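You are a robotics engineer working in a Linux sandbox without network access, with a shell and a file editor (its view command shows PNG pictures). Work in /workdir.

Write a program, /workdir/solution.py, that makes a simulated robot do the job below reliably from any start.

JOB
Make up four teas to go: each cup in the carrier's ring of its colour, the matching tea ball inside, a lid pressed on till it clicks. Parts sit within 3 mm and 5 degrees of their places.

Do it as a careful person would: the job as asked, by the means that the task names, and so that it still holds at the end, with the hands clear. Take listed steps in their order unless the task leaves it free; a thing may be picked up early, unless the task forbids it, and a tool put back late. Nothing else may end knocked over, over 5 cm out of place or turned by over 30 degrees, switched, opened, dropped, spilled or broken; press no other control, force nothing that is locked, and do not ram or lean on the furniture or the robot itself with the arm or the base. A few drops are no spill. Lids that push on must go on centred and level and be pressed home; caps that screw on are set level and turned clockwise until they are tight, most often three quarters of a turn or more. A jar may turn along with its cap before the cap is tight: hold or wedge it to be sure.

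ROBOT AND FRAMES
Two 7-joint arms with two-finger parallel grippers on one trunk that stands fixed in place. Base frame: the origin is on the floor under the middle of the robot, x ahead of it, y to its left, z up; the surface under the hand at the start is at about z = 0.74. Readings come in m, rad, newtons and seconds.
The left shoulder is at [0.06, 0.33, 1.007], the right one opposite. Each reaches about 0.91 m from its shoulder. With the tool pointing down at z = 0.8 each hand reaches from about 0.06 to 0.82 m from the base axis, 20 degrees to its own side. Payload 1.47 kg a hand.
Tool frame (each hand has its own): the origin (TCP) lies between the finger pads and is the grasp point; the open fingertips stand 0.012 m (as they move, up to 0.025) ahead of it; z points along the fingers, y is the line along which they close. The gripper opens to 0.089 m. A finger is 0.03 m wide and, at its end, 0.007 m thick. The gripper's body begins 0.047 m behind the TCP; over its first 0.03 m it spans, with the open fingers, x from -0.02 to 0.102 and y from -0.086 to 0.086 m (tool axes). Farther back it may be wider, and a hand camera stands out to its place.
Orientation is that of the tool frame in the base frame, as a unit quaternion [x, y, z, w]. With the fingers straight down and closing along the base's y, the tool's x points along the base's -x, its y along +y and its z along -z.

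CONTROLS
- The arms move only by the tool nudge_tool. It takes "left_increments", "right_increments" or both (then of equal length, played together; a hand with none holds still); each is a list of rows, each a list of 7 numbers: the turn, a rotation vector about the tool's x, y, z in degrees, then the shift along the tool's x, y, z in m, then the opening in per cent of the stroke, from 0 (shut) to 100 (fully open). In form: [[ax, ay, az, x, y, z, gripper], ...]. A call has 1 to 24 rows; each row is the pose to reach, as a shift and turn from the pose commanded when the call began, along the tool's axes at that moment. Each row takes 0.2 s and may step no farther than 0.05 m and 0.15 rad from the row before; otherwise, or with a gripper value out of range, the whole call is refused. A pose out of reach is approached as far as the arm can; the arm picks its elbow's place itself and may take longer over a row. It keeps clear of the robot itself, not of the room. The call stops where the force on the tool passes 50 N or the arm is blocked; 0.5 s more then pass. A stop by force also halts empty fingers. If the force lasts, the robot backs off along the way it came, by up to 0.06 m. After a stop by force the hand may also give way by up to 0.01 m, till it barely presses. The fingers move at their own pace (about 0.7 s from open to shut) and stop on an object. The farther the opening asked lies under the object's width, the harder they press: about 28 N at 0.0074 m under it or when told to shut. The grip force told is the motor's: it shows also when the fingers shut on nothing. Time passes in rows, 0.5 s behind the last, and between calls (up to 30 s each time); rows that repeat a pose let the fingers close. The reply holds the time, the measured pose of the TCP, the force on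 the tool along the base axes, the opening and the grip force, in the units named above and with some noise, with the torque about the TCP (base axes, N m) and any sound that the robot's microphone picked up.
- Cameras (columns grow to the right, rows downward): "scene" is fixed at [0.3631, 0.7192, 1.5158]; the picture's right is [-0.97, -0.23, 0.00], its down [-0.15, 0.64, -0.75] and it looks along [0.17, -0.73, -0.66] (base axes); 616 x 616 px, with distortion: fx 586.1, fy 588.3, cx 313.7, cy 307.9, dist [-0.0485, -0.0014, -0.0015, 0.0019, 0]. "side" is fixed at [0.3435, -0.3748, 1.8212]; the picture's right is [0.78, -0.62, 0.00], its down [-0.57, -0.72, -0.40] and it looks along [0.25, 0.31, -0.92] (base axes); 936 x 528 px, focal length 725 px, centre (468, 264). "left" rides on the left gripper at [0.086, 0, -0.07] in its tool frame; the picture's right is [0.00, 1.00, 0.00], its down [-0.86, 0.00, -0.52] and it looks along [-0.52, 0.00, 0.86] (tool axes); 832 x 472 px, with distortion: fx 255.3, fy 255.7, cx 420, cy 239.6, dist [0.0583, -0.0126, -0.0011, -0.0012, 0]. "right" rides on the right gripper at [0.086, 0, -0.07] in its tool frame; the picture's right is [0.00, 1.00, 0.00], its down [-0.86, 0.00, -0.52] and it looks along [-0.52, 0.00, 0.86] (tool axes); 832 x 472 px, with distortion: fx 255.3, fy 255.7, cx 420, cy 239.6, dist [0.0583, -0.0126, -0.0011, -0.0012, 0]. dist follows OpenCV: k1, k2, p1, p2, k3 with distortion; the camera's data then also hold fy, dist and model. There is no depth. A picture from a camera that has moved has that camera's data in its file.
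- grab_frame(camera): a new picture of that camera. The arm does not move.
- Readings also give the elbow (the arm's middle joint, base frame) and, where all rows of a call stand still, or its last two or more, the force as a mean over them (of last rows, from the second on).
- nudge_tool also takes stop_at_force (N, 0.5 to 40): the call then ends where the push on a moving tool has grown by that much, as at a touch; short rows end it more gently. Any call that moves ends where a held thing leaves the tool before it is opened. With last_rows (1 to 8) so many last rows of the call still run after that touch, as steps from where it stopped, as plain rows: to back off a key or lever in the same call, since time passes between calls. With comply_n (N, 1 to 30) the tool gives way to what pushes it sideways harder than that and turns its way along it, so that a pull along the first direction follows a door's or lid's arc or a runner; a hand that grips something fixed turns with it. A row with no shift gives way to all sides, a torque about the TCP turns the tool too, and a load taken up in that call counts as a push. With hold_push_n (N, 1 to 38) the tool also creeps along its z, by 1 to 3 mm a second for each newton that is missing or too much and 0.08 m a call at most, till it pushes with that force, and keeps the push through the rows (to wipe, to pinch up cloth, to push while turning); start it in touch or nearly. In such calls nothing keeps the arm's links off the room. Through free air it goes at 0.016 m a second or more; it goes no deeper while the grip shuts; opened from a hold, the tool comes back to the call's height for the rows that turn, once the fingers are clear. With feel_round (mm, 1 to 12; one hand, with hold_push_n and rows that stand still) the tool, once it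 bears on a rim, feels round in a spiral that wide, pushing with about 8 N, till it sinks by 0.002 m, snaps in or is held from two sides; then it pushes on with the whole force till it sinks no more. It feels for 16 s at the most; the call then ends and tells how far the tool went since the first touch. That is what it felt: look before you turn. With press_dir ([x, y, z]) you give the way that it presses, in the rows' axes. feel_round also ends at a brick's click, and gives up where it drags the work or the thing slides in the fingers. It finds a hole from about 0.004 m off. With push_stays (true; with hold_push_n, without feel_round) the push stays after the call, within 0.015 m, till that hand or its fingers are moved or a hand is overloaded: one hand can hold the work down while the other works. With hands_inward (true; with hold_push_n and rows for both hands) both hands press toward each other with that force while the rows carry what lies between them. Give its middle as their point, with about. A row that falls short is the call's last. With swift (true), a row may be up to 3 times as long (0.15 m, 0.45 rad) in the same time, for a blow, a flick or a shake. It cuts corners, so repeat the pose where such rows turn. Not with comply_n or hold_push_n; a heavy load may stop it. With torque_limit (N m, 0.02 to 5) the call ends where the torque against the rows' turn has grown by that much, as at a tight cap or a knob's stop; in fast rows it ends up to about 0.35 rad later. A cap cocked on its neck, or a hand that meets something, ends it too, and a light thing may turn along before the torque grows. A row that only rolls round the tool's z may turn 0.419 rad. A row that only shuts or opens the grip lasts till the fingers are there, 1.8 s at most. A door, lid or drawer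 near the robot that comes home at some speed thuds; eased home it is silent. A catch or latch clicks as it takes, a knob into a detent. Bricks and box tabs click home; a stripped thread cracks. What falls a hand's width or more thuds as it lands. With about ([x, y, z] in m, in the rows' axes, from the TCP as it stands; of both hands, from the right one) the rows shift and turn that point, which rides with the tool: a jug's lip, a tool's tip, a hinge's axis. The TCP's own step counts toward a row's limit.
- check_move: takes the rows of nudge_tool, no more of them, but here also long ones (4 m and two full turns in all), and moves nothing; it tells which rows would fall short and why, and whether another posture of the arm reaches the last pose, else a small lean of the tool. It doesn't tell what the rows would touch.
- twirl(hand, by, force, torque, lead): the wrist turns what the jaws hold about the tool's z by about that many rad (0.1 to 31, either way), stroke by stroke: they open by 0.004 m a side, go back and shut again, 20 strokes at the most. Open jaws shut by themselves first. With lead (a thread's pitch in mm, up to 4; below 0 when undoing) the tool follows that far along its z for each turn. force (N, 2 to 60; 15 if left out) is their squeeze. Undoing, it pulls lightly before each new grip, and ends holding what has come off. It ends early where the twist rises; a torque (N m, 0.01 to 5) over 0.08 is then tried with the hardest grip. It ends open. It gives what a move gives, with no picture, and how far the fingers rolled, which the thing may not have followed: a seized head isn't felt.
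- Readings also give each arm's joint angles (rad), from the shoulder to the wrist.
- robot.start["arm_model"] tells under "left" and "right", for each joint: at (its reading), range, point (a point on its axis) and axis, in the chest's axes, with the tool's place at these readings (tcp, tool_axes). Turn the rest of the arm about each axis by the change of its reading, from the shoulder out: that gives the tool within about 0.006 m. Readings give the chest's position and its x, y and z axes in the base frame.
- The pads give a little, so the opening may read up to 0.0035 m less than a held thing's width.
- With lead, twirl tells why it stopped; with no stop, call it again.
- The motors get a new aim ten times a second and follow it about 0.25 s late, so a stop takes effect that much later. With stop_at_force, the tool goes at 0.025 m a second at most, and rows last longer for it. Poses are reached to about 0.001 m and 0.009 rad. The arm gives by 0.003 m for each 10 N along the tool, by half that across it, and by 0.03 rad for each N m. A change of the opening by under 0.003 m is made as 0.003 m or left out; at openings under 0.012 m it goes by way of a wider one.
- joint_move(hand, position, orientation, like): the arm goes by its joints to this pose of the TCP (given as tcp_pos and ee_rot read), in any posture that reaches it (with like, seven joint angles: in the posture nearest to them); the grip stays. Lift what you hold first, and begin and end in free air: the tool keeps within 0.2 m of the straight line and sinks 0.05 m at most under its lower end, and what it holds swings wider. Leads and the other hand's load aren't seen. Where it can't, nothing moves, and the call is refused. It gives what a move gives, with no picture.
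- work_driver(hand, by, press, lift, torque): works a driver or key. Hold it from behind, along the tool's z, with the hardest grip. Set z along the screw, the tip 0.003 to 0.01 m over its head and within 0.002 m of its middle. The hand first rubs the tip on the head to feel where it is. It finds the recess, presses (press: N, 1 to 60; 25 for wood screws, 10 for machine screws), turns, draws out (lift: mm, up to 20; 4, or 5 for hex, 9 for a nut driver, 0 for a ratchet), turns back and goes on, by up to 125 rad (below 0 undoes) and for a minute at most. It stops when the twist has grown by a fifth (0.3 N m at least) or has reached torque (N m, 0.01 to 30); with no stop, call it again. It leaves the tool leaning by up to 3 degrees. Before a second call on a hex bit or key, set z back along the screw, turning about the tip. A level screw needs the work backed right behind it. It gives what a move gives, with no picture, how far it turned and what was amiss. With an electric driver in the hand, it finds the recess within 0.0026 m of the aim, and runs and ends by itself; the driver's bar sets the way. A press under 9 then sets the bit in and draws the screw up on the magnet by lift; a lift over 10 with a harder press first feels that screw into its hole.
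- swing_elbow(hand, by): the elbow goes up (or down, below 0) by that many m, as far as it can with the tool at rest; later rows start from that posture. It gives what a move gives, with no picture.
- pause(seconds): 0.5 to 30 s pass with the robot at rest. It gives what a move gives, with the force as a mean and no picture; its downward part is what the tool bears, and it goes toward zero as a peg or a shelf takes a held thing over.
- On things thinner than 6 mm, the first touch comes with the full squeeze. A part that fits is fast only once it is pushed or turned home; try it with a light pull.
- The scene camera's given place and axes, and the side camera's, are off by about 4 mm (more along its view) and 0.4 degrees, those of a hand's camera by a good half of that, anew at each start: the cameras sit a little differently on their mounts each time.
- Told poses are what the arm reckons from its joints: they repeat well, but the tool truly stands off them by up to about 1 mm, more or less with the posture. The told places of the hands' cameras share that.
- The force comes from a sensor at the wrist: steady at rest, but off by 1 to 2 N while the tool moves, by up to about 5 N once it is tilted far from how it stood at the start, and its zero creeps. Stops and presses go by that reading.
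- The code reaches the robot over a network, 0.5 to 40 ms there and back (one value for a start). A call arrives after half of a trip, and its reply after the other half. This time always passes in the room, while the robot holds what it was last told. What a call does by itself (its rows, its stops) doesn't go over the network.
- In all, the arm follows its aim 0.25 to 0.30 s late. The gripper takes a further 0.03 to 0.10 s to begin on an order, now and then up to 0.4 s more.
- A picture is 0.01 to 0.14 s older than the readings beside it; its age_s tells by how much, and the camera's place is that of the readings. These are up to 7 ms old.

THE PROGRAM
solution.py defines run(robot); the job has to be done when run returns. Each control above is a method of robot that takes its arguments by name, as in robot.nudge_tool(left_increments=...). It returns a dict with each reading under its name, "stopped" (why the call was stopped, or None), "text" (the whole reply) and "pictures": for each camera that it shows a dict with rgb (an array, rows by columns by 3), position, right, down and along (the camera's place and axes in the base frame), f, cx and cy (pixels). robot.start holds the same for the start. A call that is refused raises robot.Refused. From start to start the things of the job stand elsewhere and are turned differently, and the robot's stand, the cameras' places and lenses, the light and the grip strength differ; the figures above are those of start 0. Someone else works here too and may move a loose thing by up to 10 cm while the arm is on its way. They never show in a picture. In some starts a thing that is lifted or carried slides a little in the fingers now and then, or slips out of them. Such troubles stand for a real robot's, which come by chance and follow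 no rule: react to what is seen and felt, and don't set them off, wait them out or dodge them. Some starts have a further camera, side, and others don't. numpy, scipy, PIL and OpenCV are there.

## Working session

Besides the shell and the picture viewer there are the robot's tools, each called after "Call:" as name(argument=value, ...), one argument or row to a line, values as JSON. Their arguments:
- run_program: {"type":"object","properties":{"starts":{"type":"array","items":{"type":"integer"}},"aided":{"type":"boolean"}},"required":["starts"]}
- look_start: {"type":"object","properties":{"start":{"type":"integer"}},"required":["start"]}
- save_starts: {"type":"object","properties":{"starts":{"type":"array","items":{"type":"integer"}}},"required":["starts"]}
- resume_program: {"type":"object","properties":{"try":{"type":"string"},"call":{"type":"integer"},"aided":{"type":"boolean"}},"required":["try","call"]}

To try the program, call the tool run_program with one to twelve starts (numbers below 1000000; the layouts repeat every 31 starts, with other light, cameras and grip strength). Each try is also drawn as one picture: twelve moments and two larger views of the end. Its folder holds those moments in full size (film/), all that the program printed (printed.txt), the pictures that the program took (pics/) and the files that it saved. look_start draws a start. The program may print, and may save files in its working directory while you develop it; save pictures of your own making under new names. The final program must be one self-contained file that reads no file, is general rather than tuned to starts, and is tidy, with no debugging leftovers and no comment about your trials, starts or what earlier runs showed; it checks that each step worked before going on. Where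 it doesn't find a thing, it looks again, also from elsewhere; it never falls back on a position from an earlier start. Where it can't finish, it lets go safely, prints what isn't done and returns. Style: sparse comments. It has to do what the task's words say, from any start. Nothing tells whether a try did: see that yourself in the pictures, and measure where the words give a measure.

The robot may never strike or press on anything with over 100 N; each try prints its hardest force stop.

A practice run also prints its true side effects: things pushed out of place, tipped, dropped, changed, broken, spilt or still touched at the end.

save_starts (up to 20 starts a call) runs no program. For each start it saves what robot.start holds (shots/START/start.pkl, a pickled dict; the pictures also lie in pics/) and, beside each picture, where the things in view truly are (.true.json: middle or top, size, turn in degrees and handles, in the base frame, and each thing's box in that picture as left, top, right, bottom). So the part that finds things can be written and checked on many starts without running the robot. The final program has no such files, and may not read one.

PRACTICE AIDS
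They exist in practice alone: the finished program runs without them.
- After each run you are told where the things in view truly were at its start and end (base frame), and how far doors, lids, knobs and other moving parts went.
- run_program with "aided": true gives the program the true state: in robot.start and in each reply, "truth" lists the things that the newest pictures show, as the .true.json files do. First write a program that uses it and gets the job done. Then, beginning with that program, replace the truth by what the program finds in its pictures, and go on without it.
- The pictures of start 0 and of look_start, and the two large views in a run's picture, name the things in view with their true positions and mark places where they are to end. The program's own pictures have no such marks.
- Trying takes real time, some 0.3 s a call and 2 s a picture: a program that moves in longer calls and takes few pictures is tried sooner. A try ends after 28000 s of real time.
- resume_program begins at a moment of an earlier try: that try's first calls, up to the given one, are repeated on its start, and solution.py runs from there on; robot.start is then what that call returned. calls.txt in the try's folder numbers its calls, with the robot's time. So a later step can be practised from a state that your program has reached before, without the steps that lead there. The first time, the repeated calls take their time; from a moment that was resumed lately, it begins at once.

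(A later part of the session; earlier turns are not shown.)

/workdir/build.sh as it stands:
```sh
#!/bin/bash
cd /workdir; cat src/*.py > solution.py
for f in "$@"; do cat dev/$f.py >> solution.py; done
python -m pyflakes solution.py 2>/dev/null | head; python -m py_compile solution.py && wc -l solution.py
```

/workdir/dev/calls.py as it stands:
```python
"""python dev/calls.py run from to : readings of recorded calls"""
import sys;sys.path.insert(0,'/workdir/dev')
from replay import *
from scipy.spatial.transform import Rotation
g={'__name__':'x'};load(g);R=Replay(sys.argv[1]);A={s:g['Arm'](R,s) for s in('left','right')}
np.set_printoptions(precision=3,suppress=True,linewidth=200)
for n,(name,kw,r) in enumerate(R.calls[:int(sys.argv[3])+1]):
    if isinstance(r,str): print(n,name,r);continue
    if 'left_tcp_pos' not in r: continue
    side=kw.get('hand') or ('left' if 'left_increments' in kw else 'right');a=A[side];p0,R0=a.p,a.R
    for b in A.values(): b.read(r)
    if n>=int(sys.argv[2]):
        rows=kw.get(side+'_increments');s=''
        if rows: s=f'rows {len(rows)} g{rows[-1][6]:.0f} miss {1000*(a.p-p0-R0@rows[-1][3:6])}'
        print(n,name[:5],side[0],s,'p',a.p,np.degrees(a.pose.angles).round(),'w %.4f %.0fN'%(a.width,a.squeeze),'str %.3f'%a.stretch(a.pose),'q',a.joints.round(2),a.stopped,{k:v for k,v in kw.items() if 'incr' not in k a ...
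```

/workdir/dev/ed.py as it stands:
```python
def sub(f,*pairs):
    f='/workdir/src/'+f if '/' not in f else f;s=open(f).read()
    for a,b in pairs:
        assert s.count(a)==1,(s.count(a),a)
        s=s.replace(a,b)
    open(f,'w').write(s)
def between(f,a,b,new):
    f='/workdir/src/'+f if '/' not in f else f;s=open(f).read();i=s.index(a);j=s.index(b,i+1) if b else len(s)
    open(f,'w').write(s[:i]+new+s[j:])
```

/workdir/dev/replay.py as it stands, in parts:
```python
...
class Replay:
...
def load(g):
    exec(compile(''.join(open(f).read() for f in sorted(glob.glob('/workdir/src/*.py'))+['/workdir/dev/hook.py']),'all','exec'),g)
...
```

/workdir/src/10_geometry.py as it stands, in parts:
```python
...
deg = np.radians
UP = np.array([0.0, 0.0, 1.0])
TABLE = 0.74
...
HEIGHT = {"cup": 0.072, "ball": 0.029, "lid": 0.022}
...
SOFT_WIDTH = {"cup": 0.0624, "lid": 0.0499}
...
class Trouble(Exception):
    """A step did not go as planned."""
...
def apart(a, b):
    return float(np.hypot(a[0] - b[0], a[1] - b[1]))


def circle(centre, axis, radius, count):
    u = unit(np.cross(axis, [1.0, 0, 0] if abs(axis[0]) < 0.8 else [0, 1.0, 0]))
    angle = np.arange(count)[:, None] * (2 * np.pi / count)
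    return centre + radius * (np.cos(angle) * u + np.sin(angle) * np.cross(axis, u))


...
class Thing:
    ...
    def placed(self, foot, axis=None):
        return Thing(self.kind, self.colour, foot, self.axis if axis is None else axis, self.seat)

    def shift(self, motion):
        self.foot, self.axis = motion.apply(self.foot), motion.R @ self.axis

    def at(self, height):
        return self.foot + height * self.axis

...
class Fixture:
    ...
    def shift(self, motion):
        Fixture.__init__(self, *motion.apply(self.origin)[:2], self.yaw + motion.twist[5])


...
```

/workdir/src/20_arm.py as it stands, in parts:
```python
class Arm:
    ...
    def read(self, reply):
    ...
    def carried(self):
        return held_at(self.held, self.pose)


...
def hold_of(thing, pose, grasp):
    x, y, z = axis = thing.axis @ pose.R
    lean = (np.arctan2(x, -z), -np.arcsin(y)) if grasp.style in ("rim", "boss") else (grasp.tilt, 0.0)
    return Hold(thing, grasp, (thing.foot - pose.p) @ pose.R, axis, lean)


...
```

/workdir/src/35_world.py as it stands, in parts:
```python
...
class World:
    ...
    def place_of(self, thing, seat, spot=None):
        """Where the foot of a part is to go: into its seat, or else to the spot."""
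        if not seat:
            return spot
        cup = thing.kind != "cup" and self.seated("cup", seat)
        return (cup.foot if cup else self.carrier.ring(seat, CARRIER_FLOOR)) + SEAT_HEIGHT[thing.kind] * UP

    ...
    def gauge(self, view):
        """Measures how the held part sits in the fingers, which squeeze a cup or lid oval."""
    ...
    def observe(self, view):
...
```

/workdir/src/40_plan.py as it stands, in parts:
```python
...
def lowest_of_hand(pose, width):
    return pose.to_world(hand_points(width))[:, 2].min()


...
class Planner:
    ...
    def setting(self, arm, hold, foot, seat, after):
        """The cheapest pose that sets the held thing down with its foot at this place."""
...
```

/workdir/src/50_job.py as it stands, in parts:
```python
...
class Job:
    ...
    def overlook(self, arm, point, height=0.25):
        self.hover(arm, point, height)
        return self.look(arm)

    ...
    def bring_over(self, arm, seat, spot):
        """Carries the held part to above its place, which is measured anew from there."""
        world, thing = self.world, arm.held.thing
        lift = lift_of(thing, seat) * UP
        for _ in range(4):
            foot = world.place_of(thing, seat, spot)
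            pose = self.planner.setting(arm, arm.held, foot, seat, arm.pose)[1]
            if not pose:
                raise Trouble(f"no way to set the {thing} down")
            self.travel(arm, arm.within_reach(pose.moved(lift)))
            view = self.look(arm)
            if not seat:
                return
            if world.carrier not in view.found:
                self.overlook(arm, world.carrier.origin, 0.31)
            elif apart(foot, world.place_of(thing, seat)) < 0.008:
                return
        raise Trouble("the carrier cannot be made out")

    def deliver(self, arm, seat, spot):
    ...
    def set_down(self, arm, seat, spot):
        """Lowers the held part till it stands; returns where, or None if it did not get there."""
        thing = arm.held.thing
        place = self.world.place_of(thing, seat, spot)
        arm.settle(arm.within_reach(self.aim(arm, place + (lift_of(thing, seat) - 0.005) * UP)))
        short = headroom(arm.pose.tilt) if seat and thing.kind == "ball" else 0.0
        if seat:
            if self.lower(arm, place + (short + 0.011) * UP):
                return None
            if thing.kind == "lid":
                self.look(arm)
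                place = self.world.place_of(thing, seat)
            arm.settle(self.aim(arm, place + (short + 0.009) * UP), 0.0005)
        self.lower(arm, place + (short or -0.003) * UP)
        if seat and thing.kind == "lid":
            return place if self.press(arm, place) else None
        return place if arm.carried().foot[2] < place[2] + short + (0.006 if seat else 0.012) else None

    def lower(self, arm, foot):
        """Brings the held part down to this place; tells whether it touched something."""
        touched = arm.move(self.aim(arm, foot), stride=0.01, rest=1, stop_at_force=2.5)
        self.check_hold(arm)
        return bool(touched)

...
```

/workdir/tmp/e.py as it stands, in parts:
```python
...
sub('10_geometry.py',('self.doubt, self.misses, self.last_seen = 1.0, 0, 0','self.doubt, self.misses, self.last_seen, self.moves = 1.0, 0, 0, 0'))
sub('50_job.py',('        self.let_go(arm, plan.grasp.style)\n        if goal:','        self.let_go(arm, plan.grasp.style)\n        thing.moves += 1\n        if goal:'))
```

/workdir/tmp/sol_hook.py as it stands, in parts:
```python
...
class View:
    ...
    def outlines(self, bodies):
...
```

```bash
cd /workdir && sed -n '1,45p' runs/032_start221/log.txt | cut -c1-260; python dev/calls.py runs/032_start221 44 62 | sed -E 's/str [0-9.]+ q \[[^]]*\]//' | cut -c1-160; cat dev/show.py | head -30
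```

```text
  reposture left [ 0.599  0.478 -1.115  1.443  0.428  1.482 -0.276]
    #6 survey l n=124 car
    #7 survey r n=135
    #9 survey l n=235 car
    #11 calibrate l n=235 car
    #13 calibrate l n=235 car
    #15 calibrate l n=235 car
  calib True 1.3 2.7 -5.2 [ 0.13 -0.17 -0.01]
    #18 survey r n=235 car
    #20 calibrate r n=245 car
    #22 calibrate r n=345 car
    #24 calibrate r n=345 car
  calib True 1.8 0.4 0.9 [ 0.06  0.09 -0.  ]
    #27 search l n=345 car
    #29 search l n=345
    #31 search l n=345
  reposture left [-1.065  0.456  1.091  1.457 -0.401  1.468  0.255]
    #35 search r n=345
    #37 search r n=345
    #39 search r n=345 car
    #41 search r n=445
SURVEY [('lid', [0.69, 0.43]), ('lid', [0.65, 0.58]), ('lid', [0.54, 0.44]), ('lid', [0.62, -0.1]), ('yellow cup', [0.44, 0.33]), ('red ball', [0.76, 0.31]), ('green ball', [0.58, 0.29]), ('lid', [0.75, -0.15]), ('blue ball', [0.77, 0.01]), ('blue cup', [0.65,
FETCH cup red call 41 t=86
  plan red cup [0.342 0.08 ] left rim tilt 0>0 cost 0.22 spot None
    #44 approach l n=445
  MOVED/UNSEEN
    #47 carry l n=445
FETCH cup red call 47 t=96
  plan red cup [0.32  0.155] left rim tilt 0>0 cost 0.18 spot None
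    #49 approach l n=445
    #51 approach l n=445
    #55 bring_over l n=445 car held(NOT GAUGED) foot[-0.1 -0.0 73.9] lev[-0.1  0.1]
    #64 inspect l n=445 car cup off[-1.6 0.0]
FETCH cup yellow call 64 t=119
  plan yellow cup [0.44  0.333] left rim tilt 0>0 cost 0.26 spot None
    #66 approach l n=445
    #68 approach l n=445
    #72 bring_over l n=445 car held foot[0.2 1.5 74.2] lev[0.3 0.6]
    #82 inspect l n=445 car cup off[0.6 -0.3]
FETCH cup green call 82 t=143
  plan green cup [ 0.294 -0.075] left rim tilt 0>0 cost 0.29 spot None
    #84 approach l n=445
    #86 approach l n=445
    #90 bring_over l n=445 car held foot[-1.0 1.4 74.4] lev[1.5 0.6]
    #99 inspect l n=445 car cup off[0.4 -0.1]
45 pause r  p [ 0.601 -0.46   1.048] [167.  -0.   0.] w 0.0888 0N  None {'seconds': 1.0}
46 nudge l rows 6 g100 miss [-0.441 -0.346 -0.551] p [0.273 0.194 0.897] [140.  18.  -0.] w 0.0888 0N  None 
48 nudge l rows 5 g90 miss [ 0.464  0.715 -0.358] p [0.32  0.155 0.852] [146.   0.   0.] w 0.0800 0N  None 
50 nudge l rows 4 g90 miss [-0.201  0.278  0.242] p [0.32  0.155 0.812] [146.  -0.  -0.] w 0.0800 0N  None {'stop_at_force': 4}
52 nudge l rows 3 g57 miss [-0.1 -0.8  1.6] p [0.32  0.154 0.814] [147.  -0.   0.] w 0.0540 11N  None 
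53 nudge l rows 3 g57 miss [-0.3  0.5 -1.4] p [0.319 0.155 0.833] [147.  -0.  -0.] w 0.0540 10N  None 
54 nudge l rows 15 g57 miss [ 0.544 -0.723 -0.201] p [0.654 0.198 0.862] [152.  -0.   0.] w 0.0532 8N  None 
56 nudge l rows 2 g57 miss [ 0.275 -0.508  0.599] p [0.652 0.197 0.858] [152.  -0.  -0.] w 0.0532 7N  None 
57 nudge l rows 4 g57 miss [-0.025  0.292 -0.901] p [0.652 0.197 0.828] [152.   0.  -0.] w 0.0532 7N  None {'stop_at_force': 2.5}
58 nudge l rows 2 g57 miss [0.075 0.192 0.499] p [0.652 0.197 0.827] [152.  -0.   0.] w 0.0532 8N  None 
59 nudge l rows 2 g57 miss [0.075 0.192 0.499] p [0.652 0.197 0.827] [152.  -0.   0.] w 0.0532 8N  None 
60 nudge l rows 3 g57 miss [-0.525 -1.008 -0.401] p [0.652 0.196 0.815] [152.  -1.  -0.] w 0.0532 7N  None {'stop_at_force': 2.5}
61 nudge l rows 3 g86 miss [0. 0. 0.] p [0.652 0.196 0.815] [152.  -1.  -0.] w 0.0765 0N  None 
62 nudge l rows 4 g86 miss [0.2 0.4 0. ] p [0.652 0.196 0.87 ] [152.  -1.  -0.] w 0.0765 0N  None 
"""python dev/show.py run out call[:x0,y0,x1,y1,scale] ...  : views with the world model drawn right after observe"""
import sys;sys.path.insert(0,'/workdir/dev')
from replay import *
import cv2
run,out=sys.argv[1:3];want={int(a.split(':')[0]):[float(x) for x in a.split(':')[1].split(',')] if ':' in a else [0,0,832,472,1] for a in sys.argv[3:]}
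g={'__name__':'x'};load(g);ims=[]
orig=g['World'].observe
def obs(w,v):
    orig(w,v)
    if v.n in want:
        x0,y0,x1,y1,k=want[v.n];im=cv2.resize(v.image.astype(np.uint8),None,fx=k,fy=k,interpolation=cv2.INTER_CUBIC)
        if not os.environ.get('RAW'):
          for o in w.obstacles()+[None]:
            for u in (v.outlines(o.bodies()) if o else v.robot):
                cv2.polylines(im,[(((u.corners+.5)*k-.5)*16).astype(np.int32)],True,(0,255,255) if o in v.found else (255,0,255) if o else (120,120,255),1,cv2.LINE_AA,4)
        im=np.ascontiguousarray(im[int(y0*k):int(y1*k),int(x0*k):int(x1*k)]);cv2.putText(im,str(v.n),(4,16),0,.5,(255,255,0));ims.append(im)
g['World'].observe=obs
replay(run,max(want),g=g)
cols=int(os.environ.get('COLS',2));H=max(i.shape[0] for i in ims);W=max(i.shape[1] for i in ims)
S=np.zeros((H*((len(ims)+cols-1)//cols),W*min(cols,len(ims)),3),np.uint8)
for k,i in enumerate(ims):S[k//cols*H:k//cols*H+i.shape[0],k%cols*W:k%cols*W+i.shape[1]]=i
Image.fromarray(S).save(out)
```

```bash
cd /workdir && cat dev/replay.py; python dev/show.py runs/032_start221 /tmp/a.png 6 55:216,60,616,472,1.8 2>&1 | tail -3
```

```text
"""replay a recorded run with the present sources: python dev/replay.py run [upto]"""
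import sys,os,glob,pickle,numpy as np
from PIL import Image
class Diverged(BaseException): pass
class Replay:
    class Refused(Exception): pass
    def __init__(s,run,upto=10**9):
        f=open(run+'/rec.pkl','rb');s.calls=[];s.upto=upto
        while True:
            try: s.calls.append(pickle.load(f))
            except EOFError: break
        s.start=s.calls[0][2];s.n=0;s.truth=None;s.time=0
        for k,p in s.start['pictures'].items():
            if os.path.exists(f'{run}/pics/000_{k}.png'): p['rgb']=np.array(Image.open(f'{run}/pics/000_{k}.png').convert('RGB'))
        files=[f for f in sorted(glob.glob(run+'/pics/*.png'),key=lambda f:int(os.path.basename(f).split('_')[0])) if '/000_' not in f]
        for n,k,r in s.calls:
            if n=='grab_frame' and files: r['file']=files.pop(0)
    def __getattr__(s,name):
        def call(**kw):
            s.n+=1
            if s.n>=len(s.calls) or s.n>s.upto or s.calls[s.n][0]!=name: raise Diverged(f'call {s.n}: {name}')
            r=s.calls[s.n][2]
            if isinstance(r,str): raise s.Refused(r)
            s.truth=r.get('truth');s.time=r.get('time',s.time)
            if name=='grab_frame':
                r=dict(r);r['pictures']={k:dict(p,rgb=np.array(Image.open(r['file']).convert('RGB'))) for k,p in r['pictures'].items()}
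            return r
        return call
def load(g):
    exec(compile(''.join(open(f).read() for f in sorted(glob.glob('/workdir/src/*.py'))+['/workdir/dev/hook.py']),'all','exec'),g)
def replay(run,upto=10**9,log=None,g=None):
    if g is None: g={'__name__':'x'};load(g)
    g['LOG']=log or open(os.devnull,'w');R=Replay(run,upto);g['instrument'](R);job=g['Job'](R);job.views=[]
    f=g['World'].observe;f=getattr(f,'orig',f)
    def obs(w,v): job.views.append(v);v.n=R.n;v.truth=R.truth;return f(w,v)
    obs.orig=f;g['World'].observe=obs
    try: job.run()
    except (Diverged,g["Trouble"]) as e: print('stopped at',e,file=g['LOG'])
    return job,g
if __name__=='__main__': replay(sys.argv[1],int(sys.argv[2]) if len(sys.argv)>2 else 10**9,sys.stdout)
```

View /tmp/a.png

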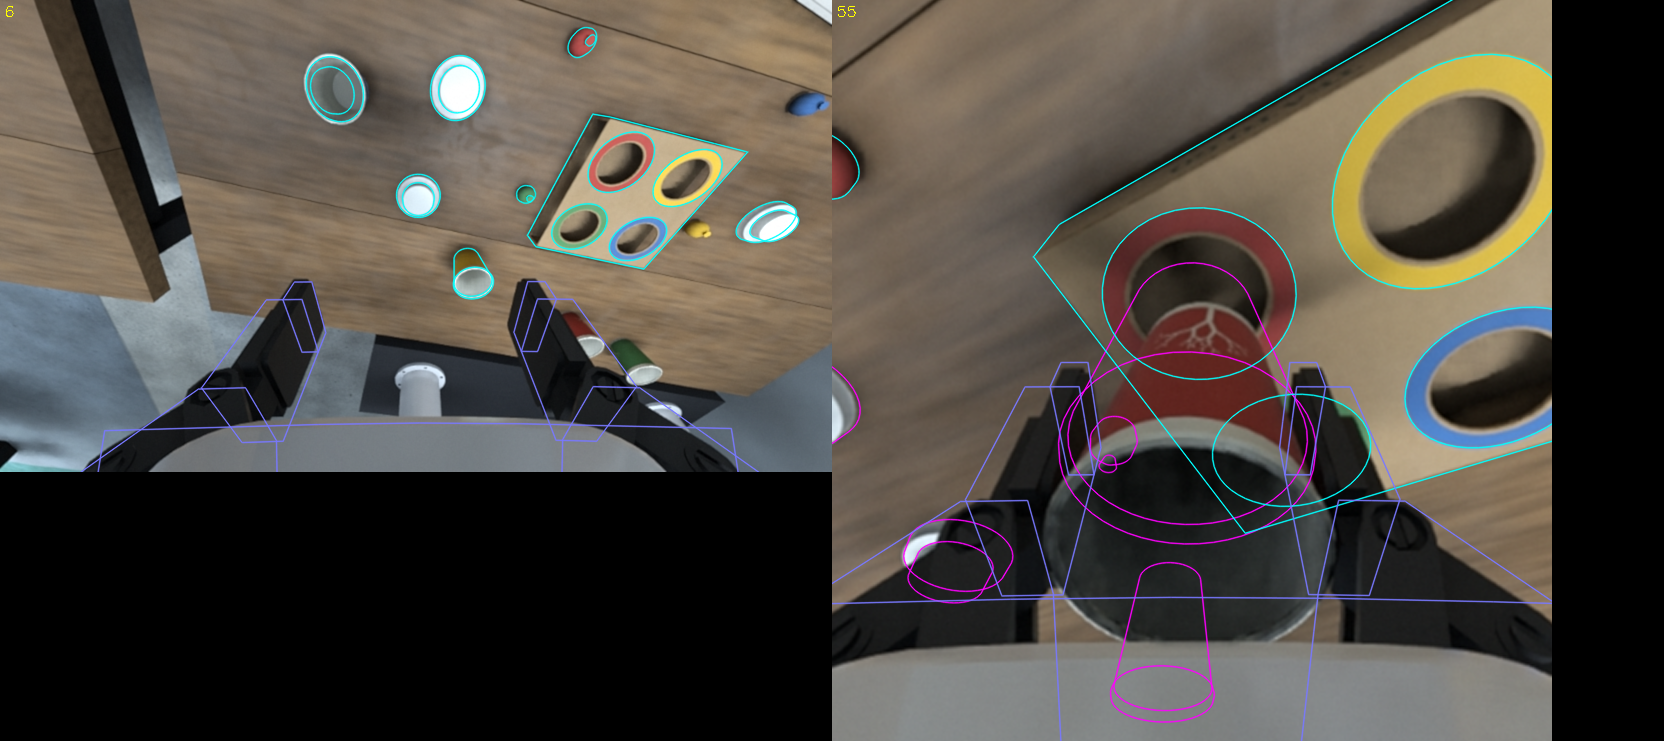

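```bash
cd /workdir && grep -c "NOT GAUGED" runs/0[23]*/log.txt | grep -v ":0"; grep -h "NOT GAUGED" runs/0[23]*/log.txt | cut -c1-150 | head -40; echo; grep -h -B3 " held foot" runs/02[235]*/log.txt runs/032*/log.txt | grep -E "plan|held foot" | awk '/plan/{k=($2=="lid")?"lid":$3} /held foot/{match($0,/foot\[[^]]*\]/); split(substr($0,RSTART+5,RLENGTH-6),a," "); print k,a[3]}' | sort -k1,1 -k2,2n | awk '{v[$1]=v[$1]" "$2} END{for(k in v){n=split(v[k],a," "); print k,n,a[1],a[2],a[3],a[4],a[5],"...",a[int(n/2)],"...",a[n-3],a[n-2],a[n-1],a[n]}}'
```

```text
runs/020_start94/log.txt:1
runs/021_start100/log.txt:2
runs/021_start101/log.txt:4
runs/021_start93/log.txt:6
runs/021_start94/log.txt:2
runs/021_start96/log.txt:2
runs/021_start99/log.txt:6
runs/022_start104/log.txt:1
runs/022_start106/log.txt:1
runs/027_start161/log.txt:1
runs/028_start186/log.txt:2
runs/028_start187/log.txt:4
runs/028_start188/log.txt:5
runs/028_start189/log.txt:3
runs/028_start191/log.txt:1
runs/028_start193/log.txt:3
runs/028_start194/log.txt:5
runs/029_start186/log.txt:2
runs/029_start190/log.txt:1
runs/029_start193/log.txt:3
runs/029_start196/log.txt:2
runs/029_start198/log.txt:5
runs/029_start200/log.txt:3
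runs/030_start190/log.txt:2
runs/030_start196/log.txt:2
runs/032_start221/log.txt:1
    #687 bring_over r n=244 held(NOT GAUGED) foot[-20.3 -0.0 36.4] lev[57.6  0. ] err[0.0 -0.3 -0.1] tilt 0.8/1
    #127 bring_over l n=444 held(NOT GAUGED) foot[42.0 0.0 63.7] lev[-30.   0.] err[-1.8 3.0 -0.1] tilt 6.8/10
    #295 bring_over r n=444 held(NOT GAUGED) foot[-7.5 0.0 28.2] lev[44.4  0. ] err[-0.3 -0.6 -0.2] tilt 0.6/1
    #109 bring_over l n=444 held(NOT GAUGED) foot[26.8 0.0 72.0] lev[-23.1   0. ] err[-1.2 1.2 4.5] tilt 0.3/2
    #168 bring_over l n=444 held(NOT GAUGED) foot[4.3 -0.0 30.6] lev[-24.8   0. ] err[0.3 0.1 0.1] tilt 0.4/1
    #280 bring_over l n=444 held(NOT GAUGED) foot[10.0 -0.0 23.2] lev[-30.   0.] err[-0.8 -0.2 -0.8] tilt 47.1/46
    #298 bring_over l n=444 held(NOT GAUGED) foot[10.4 -0.0 21.5] lev[-30.   0.] err[-0.0 -0.5 -1.7] tilt 55.3/54
    #85 bring_over r n=444 held(NOT GAUGED) foot[-59.0 0.0 44.7] lev[58.  0.] err[-3.7 -0.1 -2.6] tilt 0.7/6
    #147 bring_over r n=444 held(NOT GAUGED) foot[-64.6 -0.0 36.8] lev[58.  0.] err[0.1 -0.8 -0.6] tilt 8.1/11
    #208 bring_over r n=444 held(NOT GAUGED) foot[43.0 -0.0 62.6] lev[-30.   0.] err[-2.2 -1.4 -1.3] tilt 8.2/11
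    #363 bring_over l n=444 held(NOT GAUGED) foot[-11.0 0.0 20.7] lev[45.9  0. ] err[0.1 -0.7 0.5] tilt 43.0/44
    #383 bring_over l n=444 held(NOT GAUGED) foot[-2.2 0.0 31.1] lev[12.9  0. ] err[1.5 -0.0 1.8] tilt 0.4/0
    #629 bring_over r n=444 held(NOT GAUGED) foot[4.2 -0.0 38.5] lev[-16.   0.] err[0.1 -0.4 0.9] tilt 0.7/1
    #314 bring_over l n=444 car(-0.6 -0.7) held(NOT GAUGED) foot[-14.5 0.0 47.8] lev[19.  0.] err[0.8 0.1 -0.3] tilt 0.0/1
    #353 bring_over r n=444 held(NOT GAUGED) foot[-9.7 -0.0 24.1] lev[58.  0.] err[0.2 1.0 1.3] tilt 14.6/13
    #195 bring_over l n=444 held(NOT GAUGED) foot[-68.4 -0.0 17.6] lev[2. 0.] err[0.9 0.2 -1.2] tilt 80.1/83
    #216 bring_over l n=444 held(NOT GAUGED) foot[-53.7 0.0 52.1] lev[51.4  0. ] err[0.4 -1.0 -0.6] tilt 0.1/1
    #54 bring_over r n=444 car(-0.8 0.5) held(NOT GAUGED) foot[-66.2 0.0 -11.9] lev[26.  0.] err[0.4 -0.9 0.6] tilt 80.3/83
    #74 bring_over l n=444 held(NOT GAUGED) foot[-60.9 -0.0 41.5] lev[58.  0.] err[0.3 0.8 1.1] tilt 3.7/3
    #230 bring_over l n=444 held(NOT GAUGED) foot[-9.0 0.0 47.8] lev[14.  0.] err[0.7 -0.3 -0.1] tilt 0.6/1
    #248 bring_over l n=444 held(NOT GAUGED) foot[-12.5 -0.0 47.4] lev[16.  0.] err[-0.4 -0.3 0.0] tilt 0.6/1
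    #262 bring_over r n=444 car(-0.3 -0.1) held(NOT GAUGED) foot[-11.1 -0.0 48.6] lev[14.  0.] err[1.5 -0.4 0.1] tilt 0.6/1
    #343 bring_over r n=444 held(NOT GAUGED) foot[1.8 0.0 31.7] lev[-16.3   0. ] err[-1.3 0.3 -1.4] tilt 0.5/6
    #142 bring_over r n=444 car held(NOT GAUGED) foot[-10.3 0.0 47.7] lev[14.  0.]
    #103 bring_over r n=444 car held(NOT GAUGED) foot[-0.5 -0.0 73.2] lev[ 0.1 -0.1] cup off[0.5 0.7]
    #50 bring_over l n=444 car(-0.6 1.3) held(NOT GAUGED) foot[-10.0 0.0 50.0] lev[12.  0.] err[-0.4 -0.2 0.1] tilt 0.3/0
    #199 bring_over r n=444 held(NOT GAUGED) foot[2.5 0.0 30.2] lev[0. 0.] err[-3.0 2.9 -0.8] tilt 42.5/41
    #217 bring_over r n=444 car(0.7 1.2) held(NOT GAUGED) foot[-3.3 -0.0 30.9] lev[13.  0.] err[-0.6 0.0 0.1] tilt 0.4/1
    #195 bring_over r n=444 held(NOT GAUGED) foot[-1.4 0.0 20.0] lev[0. 0.] err[-2.1 2.6 -0.2] tilt 102.0/101
    #214 bring_over l n=444 held(NOT GAUGED) foot[9.6 -0.0 23.4] lev[-30.   0.] err[-0.1 1.2 0.2] tilt 46.1/45
    #236 bring_over l n=444 held(NOT GAUGED) foot[5.0 -0.0 30.0] lev[-24.3   0. ] err[-0.3 0.5 0.1] tilt 0.6/1
    #342 bring_over l n=444 held(NOT GAUGED) foot[8.2 0.0 38.9] lev[-26.7   0. ] err[0.1 1.6 -0.8] tilt 0.3/0
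    #70 bring_over l n=444 held(NOT GAUGED) foot[26.6 0.0 72.2] lev[-23.3   0. ] err[-0.5 1.2 1.5] tilt 0.3/1
    #126 bring_over r n=444 held(NOT GAUGED) foot[13.2 0.0 13.5] lev[2. 0.] err[0.5 -0.3 0.5] tilt 81.8/83
    #145 bring_over l n=444 held(NOT GAUGED) foot[44.0 0.0 61.6] lev[-30.   0.] err[0.5 0.2 1.1] tilt 10.3/11
    #259 bring_over l n=444 held(NOT GAUGED) foot[-10.5 0.0 20.1] lev[52.6  0. ] err[0.2 -0.9 -0.9] tilt 43.0/20
    #439 bring_over l n=444 held(NOT GAUGED) foot[3.7 0.0 38.5] lev[-16.6   0. ] err[-0.6 0.5 -0.2] tilt 0.1/2
    #189 bring_over l n=444 held(NOT GAUGED) foot[0.2 0.0 28.4] lev[12.  0.] err[0.7 -0.1 -0.6] tilt 42.8/42
    #211 bring_over l n=444 held(NOT GAUGED) foot[-2.1 -0.0 31.0] lev[12.8  0. ] err[-0.4 0.8 1.6] tilt 0.1/1
    #300 bring_over l n=444 held(NOT GAUGED) foot[-7.7 0.0 28.2] lev[45.  0.] err[0.3 -0.0 -0.4] tilt 0.6/1

ball 165 27.2 27.4 28.9 29.0 29.0 ... 48.4 ... 49.2 49.3 49.6 49.6
lid 335 32.1 32.4 32.6 32.6 32.8 ... 34.2 ... 73.7 73.7 74.2 75.0
cup 151 40.9 48.3 63.2 64.1 64.4 ... 73.4 ... 75.3 75.4 75.9 76.5
```

```bash
cd /workdir && python dev/show.py runs/022_start106 /tmp/b.png 103:216,60,616,472,1.3 2>&1 | tail -3; COLS=3 python dev/show.py runs/032_start221 /tmp/a.png 51:216,60,616,472,1.3 72:216,60,616,472,1.3 2>&1 | tail -3; python -c "
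from PIL import Image
a,b=Image.open('/tmp/a.png'),Image.open('/tmp/b.png');c=Image.new('RGB',(a.width+b.width,a.height));c.paste(a,(0,0));c.paste(b,(a.width,0));c.save('/tmp/c.png')"; python dev/calls.py runs/022_start106 98 110 | sed -E 's/str [0-9.]+ q \[[^]]*\]//' | cut -c1-160
```

```text
    cols=int(os.environ.get('COLS',2));H=max(i.shape[0] for i in ims);W=max(i.shape[1] for i in ims)
                                         ~~~^^^^^^^^^^^^^^^^^^^^^^^^^
ValueError: max() iterable argument is empty
98 nudge r rows 4 g90 miss [ 0.308 -0.637  0.442] p [ 0.666 -0.237  0.812] [189.   0.   0.] w 0.0800 0N  None {'stop_at_force': 4}
100 nudge r rows 3 g57 miss [0.1 0.1 0.7] p [ 0.667 -0.237  0.813] [189.   0.  -0.] w 0.0549 9N  None 
101 nudge r rows 3 g57 miss [-0.5  0.1 -1.1] p [ 0.666 -0.237  0.832] [189.  -0.  -0.] w 0.0549 8N  None 
102 nudge r rows 17 g57 miss [ 1.051  0.355 -0.599] p [0.558 0.149 0.861] [194.   0.  -0.] w 0.0536 5N  None 
104 nudge r rows 2 g57 miss [-0.001  0.294  0.601] p [0.557 0.148 0.857] [194.  -0.   0.] w 0.0536 6N  None 
105 nudge r rows 4 g57 miss [ 0.299 -0.606 -0.499] p [0.558 0.147 0.828] [194.   0.  -0.] w 0.0536 5N  None {'stop_at_force': 2.5}
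106 nudge r rows 2 g57 miss [-0.001  0.394  0.601] p [0.557 0.148 0.827] [194.   0.  -0.] w 0.0536 6N  None 
107 nudge r rows 2 g57 miss [-0.201 -0.206 -0.299] p [0.557 0.147 0.826] [194.  -0.   0.] w 0.0536 5N  None 
108 nudge r rows 3 g57 miss [ 0.499 -0.006 -0.199] p [0.558 0.147 0.814] [194.   0.  -0.] w 0.0536 6N  None {'stop_at_force': 2.5}
109 nudge r rows 3 g86 miss [0. 0. 0.] p [0.558 0.147 0.814] [194.   0.  -0.] w 0.0764 0N  None 
110 nudge r rows 4 g86 miss [-0.3  0.4  0.6] p [0.557 0.148 0.871] [194.   0.  -0.] w 0.0764 0N  None 
```

View /tmp/c.png

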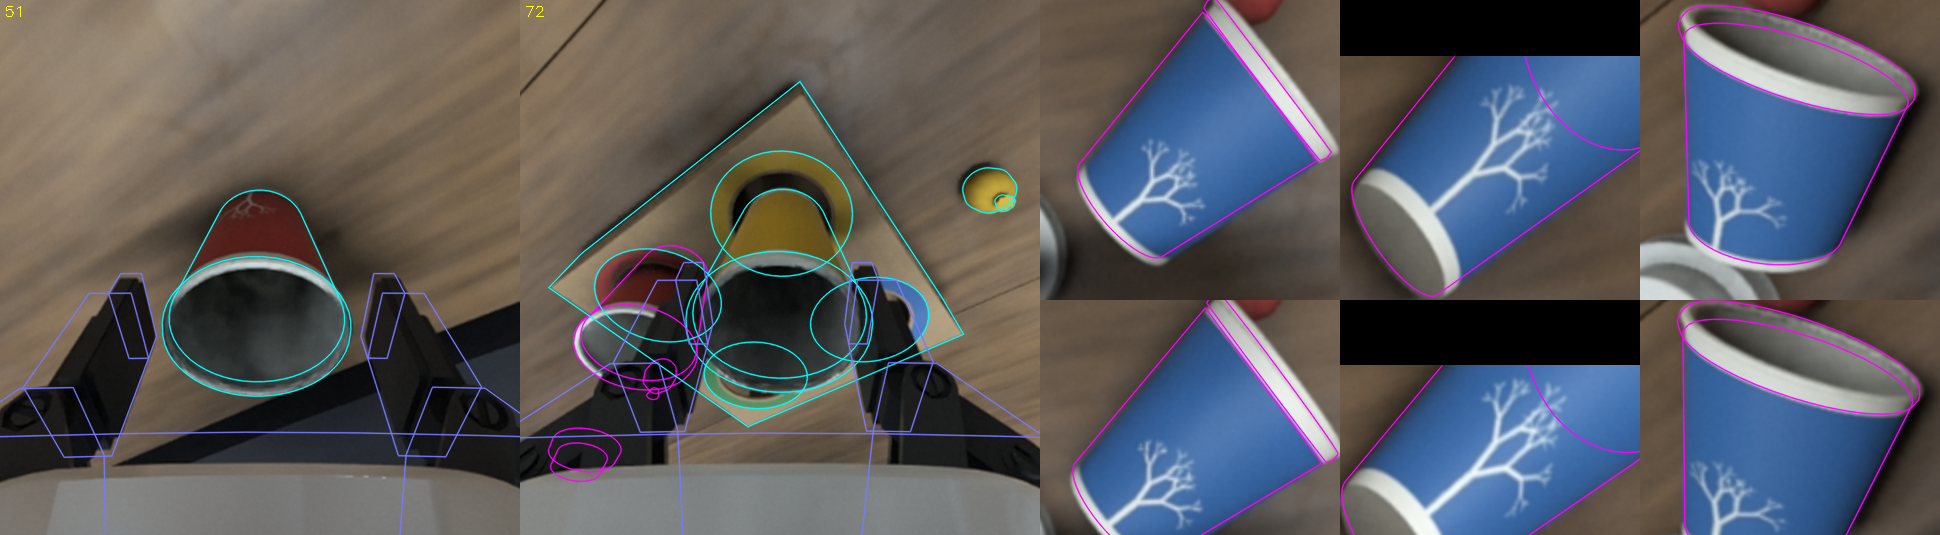

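```bash
cd /workdir && python - <<'E'
import sys;sys.path.insert(0,'dev')
from ed import *
between('35_world.py','''        squash = max(0.0''','''    def observe(''','''        squash = max(0.0, 1 - (arm.width + 0.0011) / SOFT_WIDTH.get(thing.kind, 0.001))
        freedoms = np.zeros((5, 6))
        freedoms[:3, :3] = [[0.0015], [0.0005], [0.0015]] * arm.R.T
        freedoms[3:, 3:] = deg(1.2 if thing.kind == "lid" else 2) * circle(np.zeros(3), thing.axis, 1.0, 4)[:2]
        blockers = self.blockers(view, thing, self.carrier)

        def fitted(guess):
            bodies = [body._replace(points=body.points - squash * np.outer((body.points - guess.foot) @ closing, closing))
                      for body in guess.bodies()]
            fit = view.fit(bodies, guess.at(0.85 * HEIGHT[guess.kind]), freedoms, blockers, (10, 6, 3, 2))
            guess.shift(fit.motion)
            return fit.match, guess

        match, best = fitted(now)
        if match < 0.7 and thing.kind == "cup":
            # A tapered cup may ride up between the fingers.
            others = [fitted(thing.placed(thing.at(rise))) for rise in np.arange(-0.004, 0.025, 0.004)]
            match, best = max((match, best), *others, key=lambda pair: pair[0])
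        if match > 0.5:
            thing.foot, thing.axis = best.foot, best.axis
            arm.held = hold_of(thing, arm.pose, arm.held.grasp)
            view.found.add(thing)

''')
E
cat > /tmp/g.py <<'E'
import sys;sys.path.insert(0,'/workdir/dev')
from replay import *
import re
g={'__name__':'x'};load(g)
run,n,side,col=sys.argv[1],int(sys.argv[2]),sys.argv[3],int(sys.argv[4])
R=Replay(run);A={s:g['Arm'](R,s) for s in('left','right')}
for name,kw,r in R.calls[:n]:
    if isinstance(r,dict) and 'left_tcp_pos' in r:
        for a in A.values():a.read(r)
cal=[[float(x) for x in re.findall(r'-?\d+\.?\d*',l)] for l in open(run+'/log.txt') if 'calib True' in l]
a=A[side];c=cal[side=='right'];a.mount=np.r_[np.array(c[:3])/1000,np.radians(c[3:])]
r=R.calls[n][2];p=dict(r['pictures'][side],rgb=np.array(Image.open(r['file']).convert('RGB')))
v=g['View'](p,a,A['left' if side=='right' else 'right']);W=g['World']()
t=g['Thing']('cup',col,a.p-0.0737*g['UP']);gr=next(g['grasps'](t));a.held=g['hold_of'](t,a.pose,gr)
f=g['View'].fit
def ff(*x,**k): r=f(*x,**k);print('match %.2f'%r.match,(r.motion.twist*[1e3,1e3,1e3,57,57,57]).round(1));return r
g['View'].fit=ff
W.gauge(v);print(t in v.found,a.held.foot,np.degrees(a.held.lean))
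import cv2
im=cv2.resize(v.image.astype(np.uint8),None,fx=1.5,fy=1.5)
for u in v.outlines(t.bodies()): cv2.polylines(im,[(u.corners*1.5).astype(np.int32)],True,(0,255,255),1)
Image.fromarray(im[150:,350:900]).save(sys.argv[5])
E
python /tmp/g.py runs/032_start221 55 left 2 /tmp/a.png; grep -B5 "#103" runs/022_start106/log.txt | grep FETCH; python /tmp/g.py runs/022_start106 103 right 3 /tmp/b.png;python -c "
from PIL import Image
a,b=Image.open('/tmp/a.png'),Image.open('/tmp/b.png');c=Image.new('RGB',(a.width+b.width,a.height));c.paste(a,(0,0));c.paste(b,(a.width,0));c.save('/tmp/c.png')"
```

```text
match 0.05 [-0.3  0.1  0.6  1.2  0.2  0. ]
match 0.00 [0. 0. 0. 0. 0. 0.]
match 0.05 [-0.3  0.1  0.6  1.2  0.2  0. ]
match 0.07 [ 0.4 -0.2 -0.3  0.7 -0.4  0. ]
match 0.26 [-3.3  0.8  1.4 -1.7  4.5 -0. ]
match 0.37 [-2.6  0.2  1.3 -0.5  4.9  0. ]
match 0.66 [-0.8  0.4  7.1 -1.6  4.5 -0. ]
match 0.79 [ 0.8 -1.4  4.5  0.3  5.8  0. ]
match 0.85 [ 1.3 -1.8  2.   0.3  5.6  0. ]
True [-0.00348144  0.00372599  0.0474244 ] [5.08804454 2.61381117]
FETCH cup green call 94 t=157
match 0.14 [ 0.5  0.2 -0.7  0.  -2.1  0. ]
match 0.13 [-0.8  0.  -0.5 -1.3 -2.9 -0. ]
match 0.14 [ 0.5  0.2 -0.7  0.  -2.1  0. ]
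match 0.14 [ 1.2  0.2 -1.1  0.1 -0.2  0. ]
match 0.30 [-2.5 -1.4 -0.6 -5.1  0.6 -0. ]
match 0.22 [ 0.2 -0.4 -2.2 -2.8 -0.8 -0. ]
match 0.20 [-2.  -1.5 -3.1 -4.4 -0.3 -0. ]
match 0.27 [-1.1 -1.2  0.7 -3.6 -0.6 -0. ]
match 0.30 [-0.9 -0.8  0.7 -3.4  0.2 -0. ]
False [-4.38903582e-04 -5.30397078e-05  7.36986740e-02] [ 0.34121408 -0.04123408]
```

View /tmp/c.png

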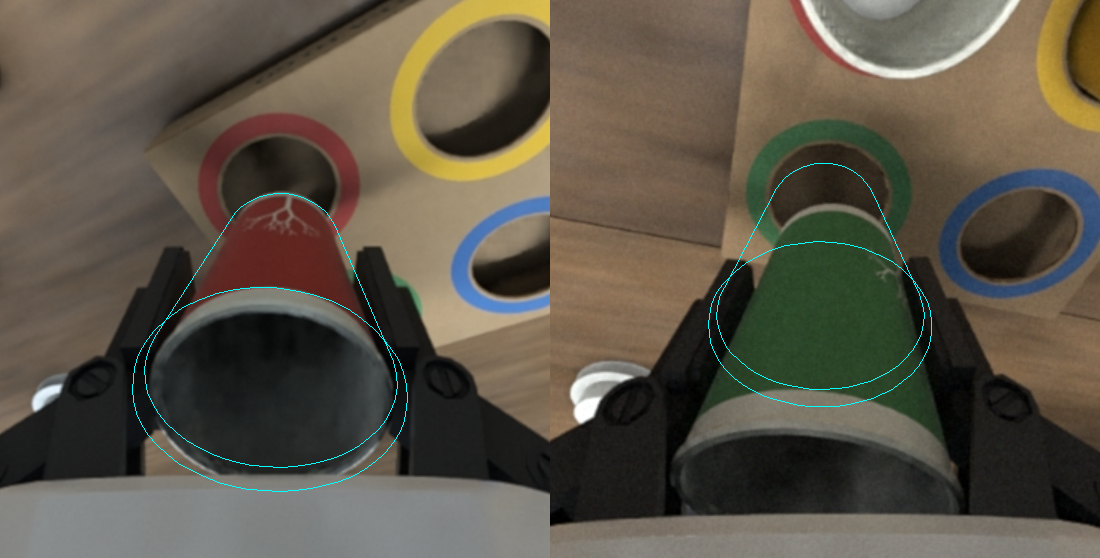

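```bash
cd /workdir && python - <<'E'
import sys;sys.path.insert(0,'dev')
from ed import *
sub('35_world.py',('''            others = [fitted(thing.placed(thing.at(rise))) for rise in np.arange(-0.004, 0.025, 0.004)]
            match, best = max((match, best), *others, key=lambda pair: pair[0])
''','''            others = [fitted(fitted(thing.placed(thing.at(rise)))[1]) for rise in np.arange(-0.004, 0.05, 0.004)]
            match, best = max((match, best), *others, key=lambda pair: pair[0])
'''))
sub('50_job.py',('''            foot = world.place_of(thing, seat, spot)
            pose = self.planner.setting(arm, arm.held, foot, seat, arm.pose)[1]
''','''            foot, hold = world.place_of(thing, seat, spot), arm.held
            pose = self.planner.setting(arm, hold, foot, seat, arm.pose)[1]
'''),('''                return
            if world.carrier not in view.found:
                self.overlook(arm, world.carrier.origin, 0.31)
            elif apart(foot, world.place_of(thing, seat)) < 0.008:
                return
''','''                return
            if thing.kind == "cup" and thing not in view.found and not thing.failures:
                raise Trouble(f"the {thing} has shifted in the fingers")
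            if world.carrier not in view.found:
                self.overlook(arm, world.carrier.origin, 0.31)
            elif max(apart(foot, world.place_of(thing, seat)), np.linalg.norm(arm.held.foot - hold.foot)) < 0.008:
                return
'''),('''        self.lower(arm, place + (short or -0.003) * UP)
''','''        if not self.lower(arm, place + (short or -0.003) * UP) and not seat:
            self.lower(arm, arm.carried().foot - max(0, lowest_of_hand(arm.pose, round(arm.width, 3)) - TABLE - 0.004) * UP)
'''))
E
python /tmp/g.py runs/032_start221 55 left 2 /tmp/a.png | tail -1;  python /tmp/g.py runs/022_start106 103 right 3 /tmp/b.png | tail -13;python -c "
from PIL import Image
a,b=Image.open('/tmp/a.png'),Image.open('/tmp/b.png');c=Image.new('RGB',(a.width+b.width,a.height));c.paste(a,(0,0));c.paste(b,(a.width,0));c.save('/tmp/c.png')"; grep -n "failures" src/*.py
```

```text
True [-0.00395676  0.00383443  0.04738318] [5.49721286 3.10390087]
match 0.27 [-0.3 -0.5  0.7 -3.2  0.  -0. ]
match 0.36 [ 0.4  0.2  0.4 -0.3  0.8 -0. ]
match 0.81 [-0.5  0.   5.2 -2.7 -3.9 -0. ]
match 0.91 [ 1.3  0.4  1.6 -0.3  0.8 -0. ]
match 0.94 [ 0.8  0.2  2.8 -2.9 -2.8 -0. ]
match 0.96 [ 0.7  0.4  0.9 -0.2  0.5 -0. ]
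match 0.96 [ 2.   0.5  0.3 -3.1 -1.8 -0. ]
match 0.96 [ 0.3  0.4  0.3 -0.1  0.1 -0. ]
match 0.91 [ 2.3  0.7 -0.  -2.8 -3.7 -0. ]
match 0.89 [ 0.1  0.3  0.1 -0.1 -0.1 -0. ]
match 0.58 [ 2.7  0.7 -1.2 -2.2 -4.9 -0. ]
match 0.58 [ 0.   0.4  0.6 -0.4 -0.8 -0. ]
True [0.00304991 0.00356606 0.03388611] [-1.2063205  3.5626543]
src/10_geometry.py:112:        self.upset, self.screened, self.tolerance, self.failures = False, False, AIMED_FOR, Counter()
src/40_plan.py:152:                    cost += grasp.cost + 0.5 * apart(thing.foot, arm.shoulder) + thing.failures[arm, grasp]
src/50_job.py:207:            if thing.kind == "cup" and thing not in view.found and not thing.failures:
src/50_job.py:289:            thing.failures[arm, plan.grasp] += 1
src/50_job.py:312:                        apart(thing.foot, world.carrier.ring(seat)) + thing.misses + sum(thing.failures.values()))
```

View /tmp/c.png

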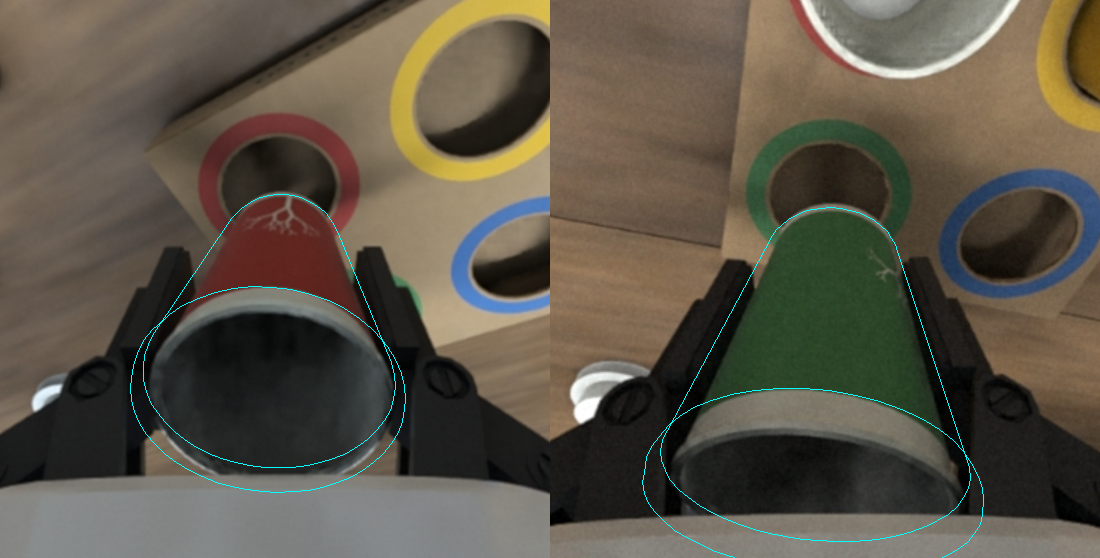

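```bash
cd /workdir; ls runs/032_start221; cat runs/032_start221/printed.txt; ./build.sh hook; python -c "print([(s,s%31) for s in list(range(224,228))+list(range(229,237))])"
```

```text
calls.txt
film
film.png
log.txt
pics
printed.txt
rec.pkl
solution.py
yellow lid: the lid slipped out
1822 solution.py
[(224, 7), (225, 8), (226, 9), (227, 10), (229, 12), (230, 13), (231, 14), (232, 15), (233, 16), (234, 17), (235, 18), (236, 19)]
```

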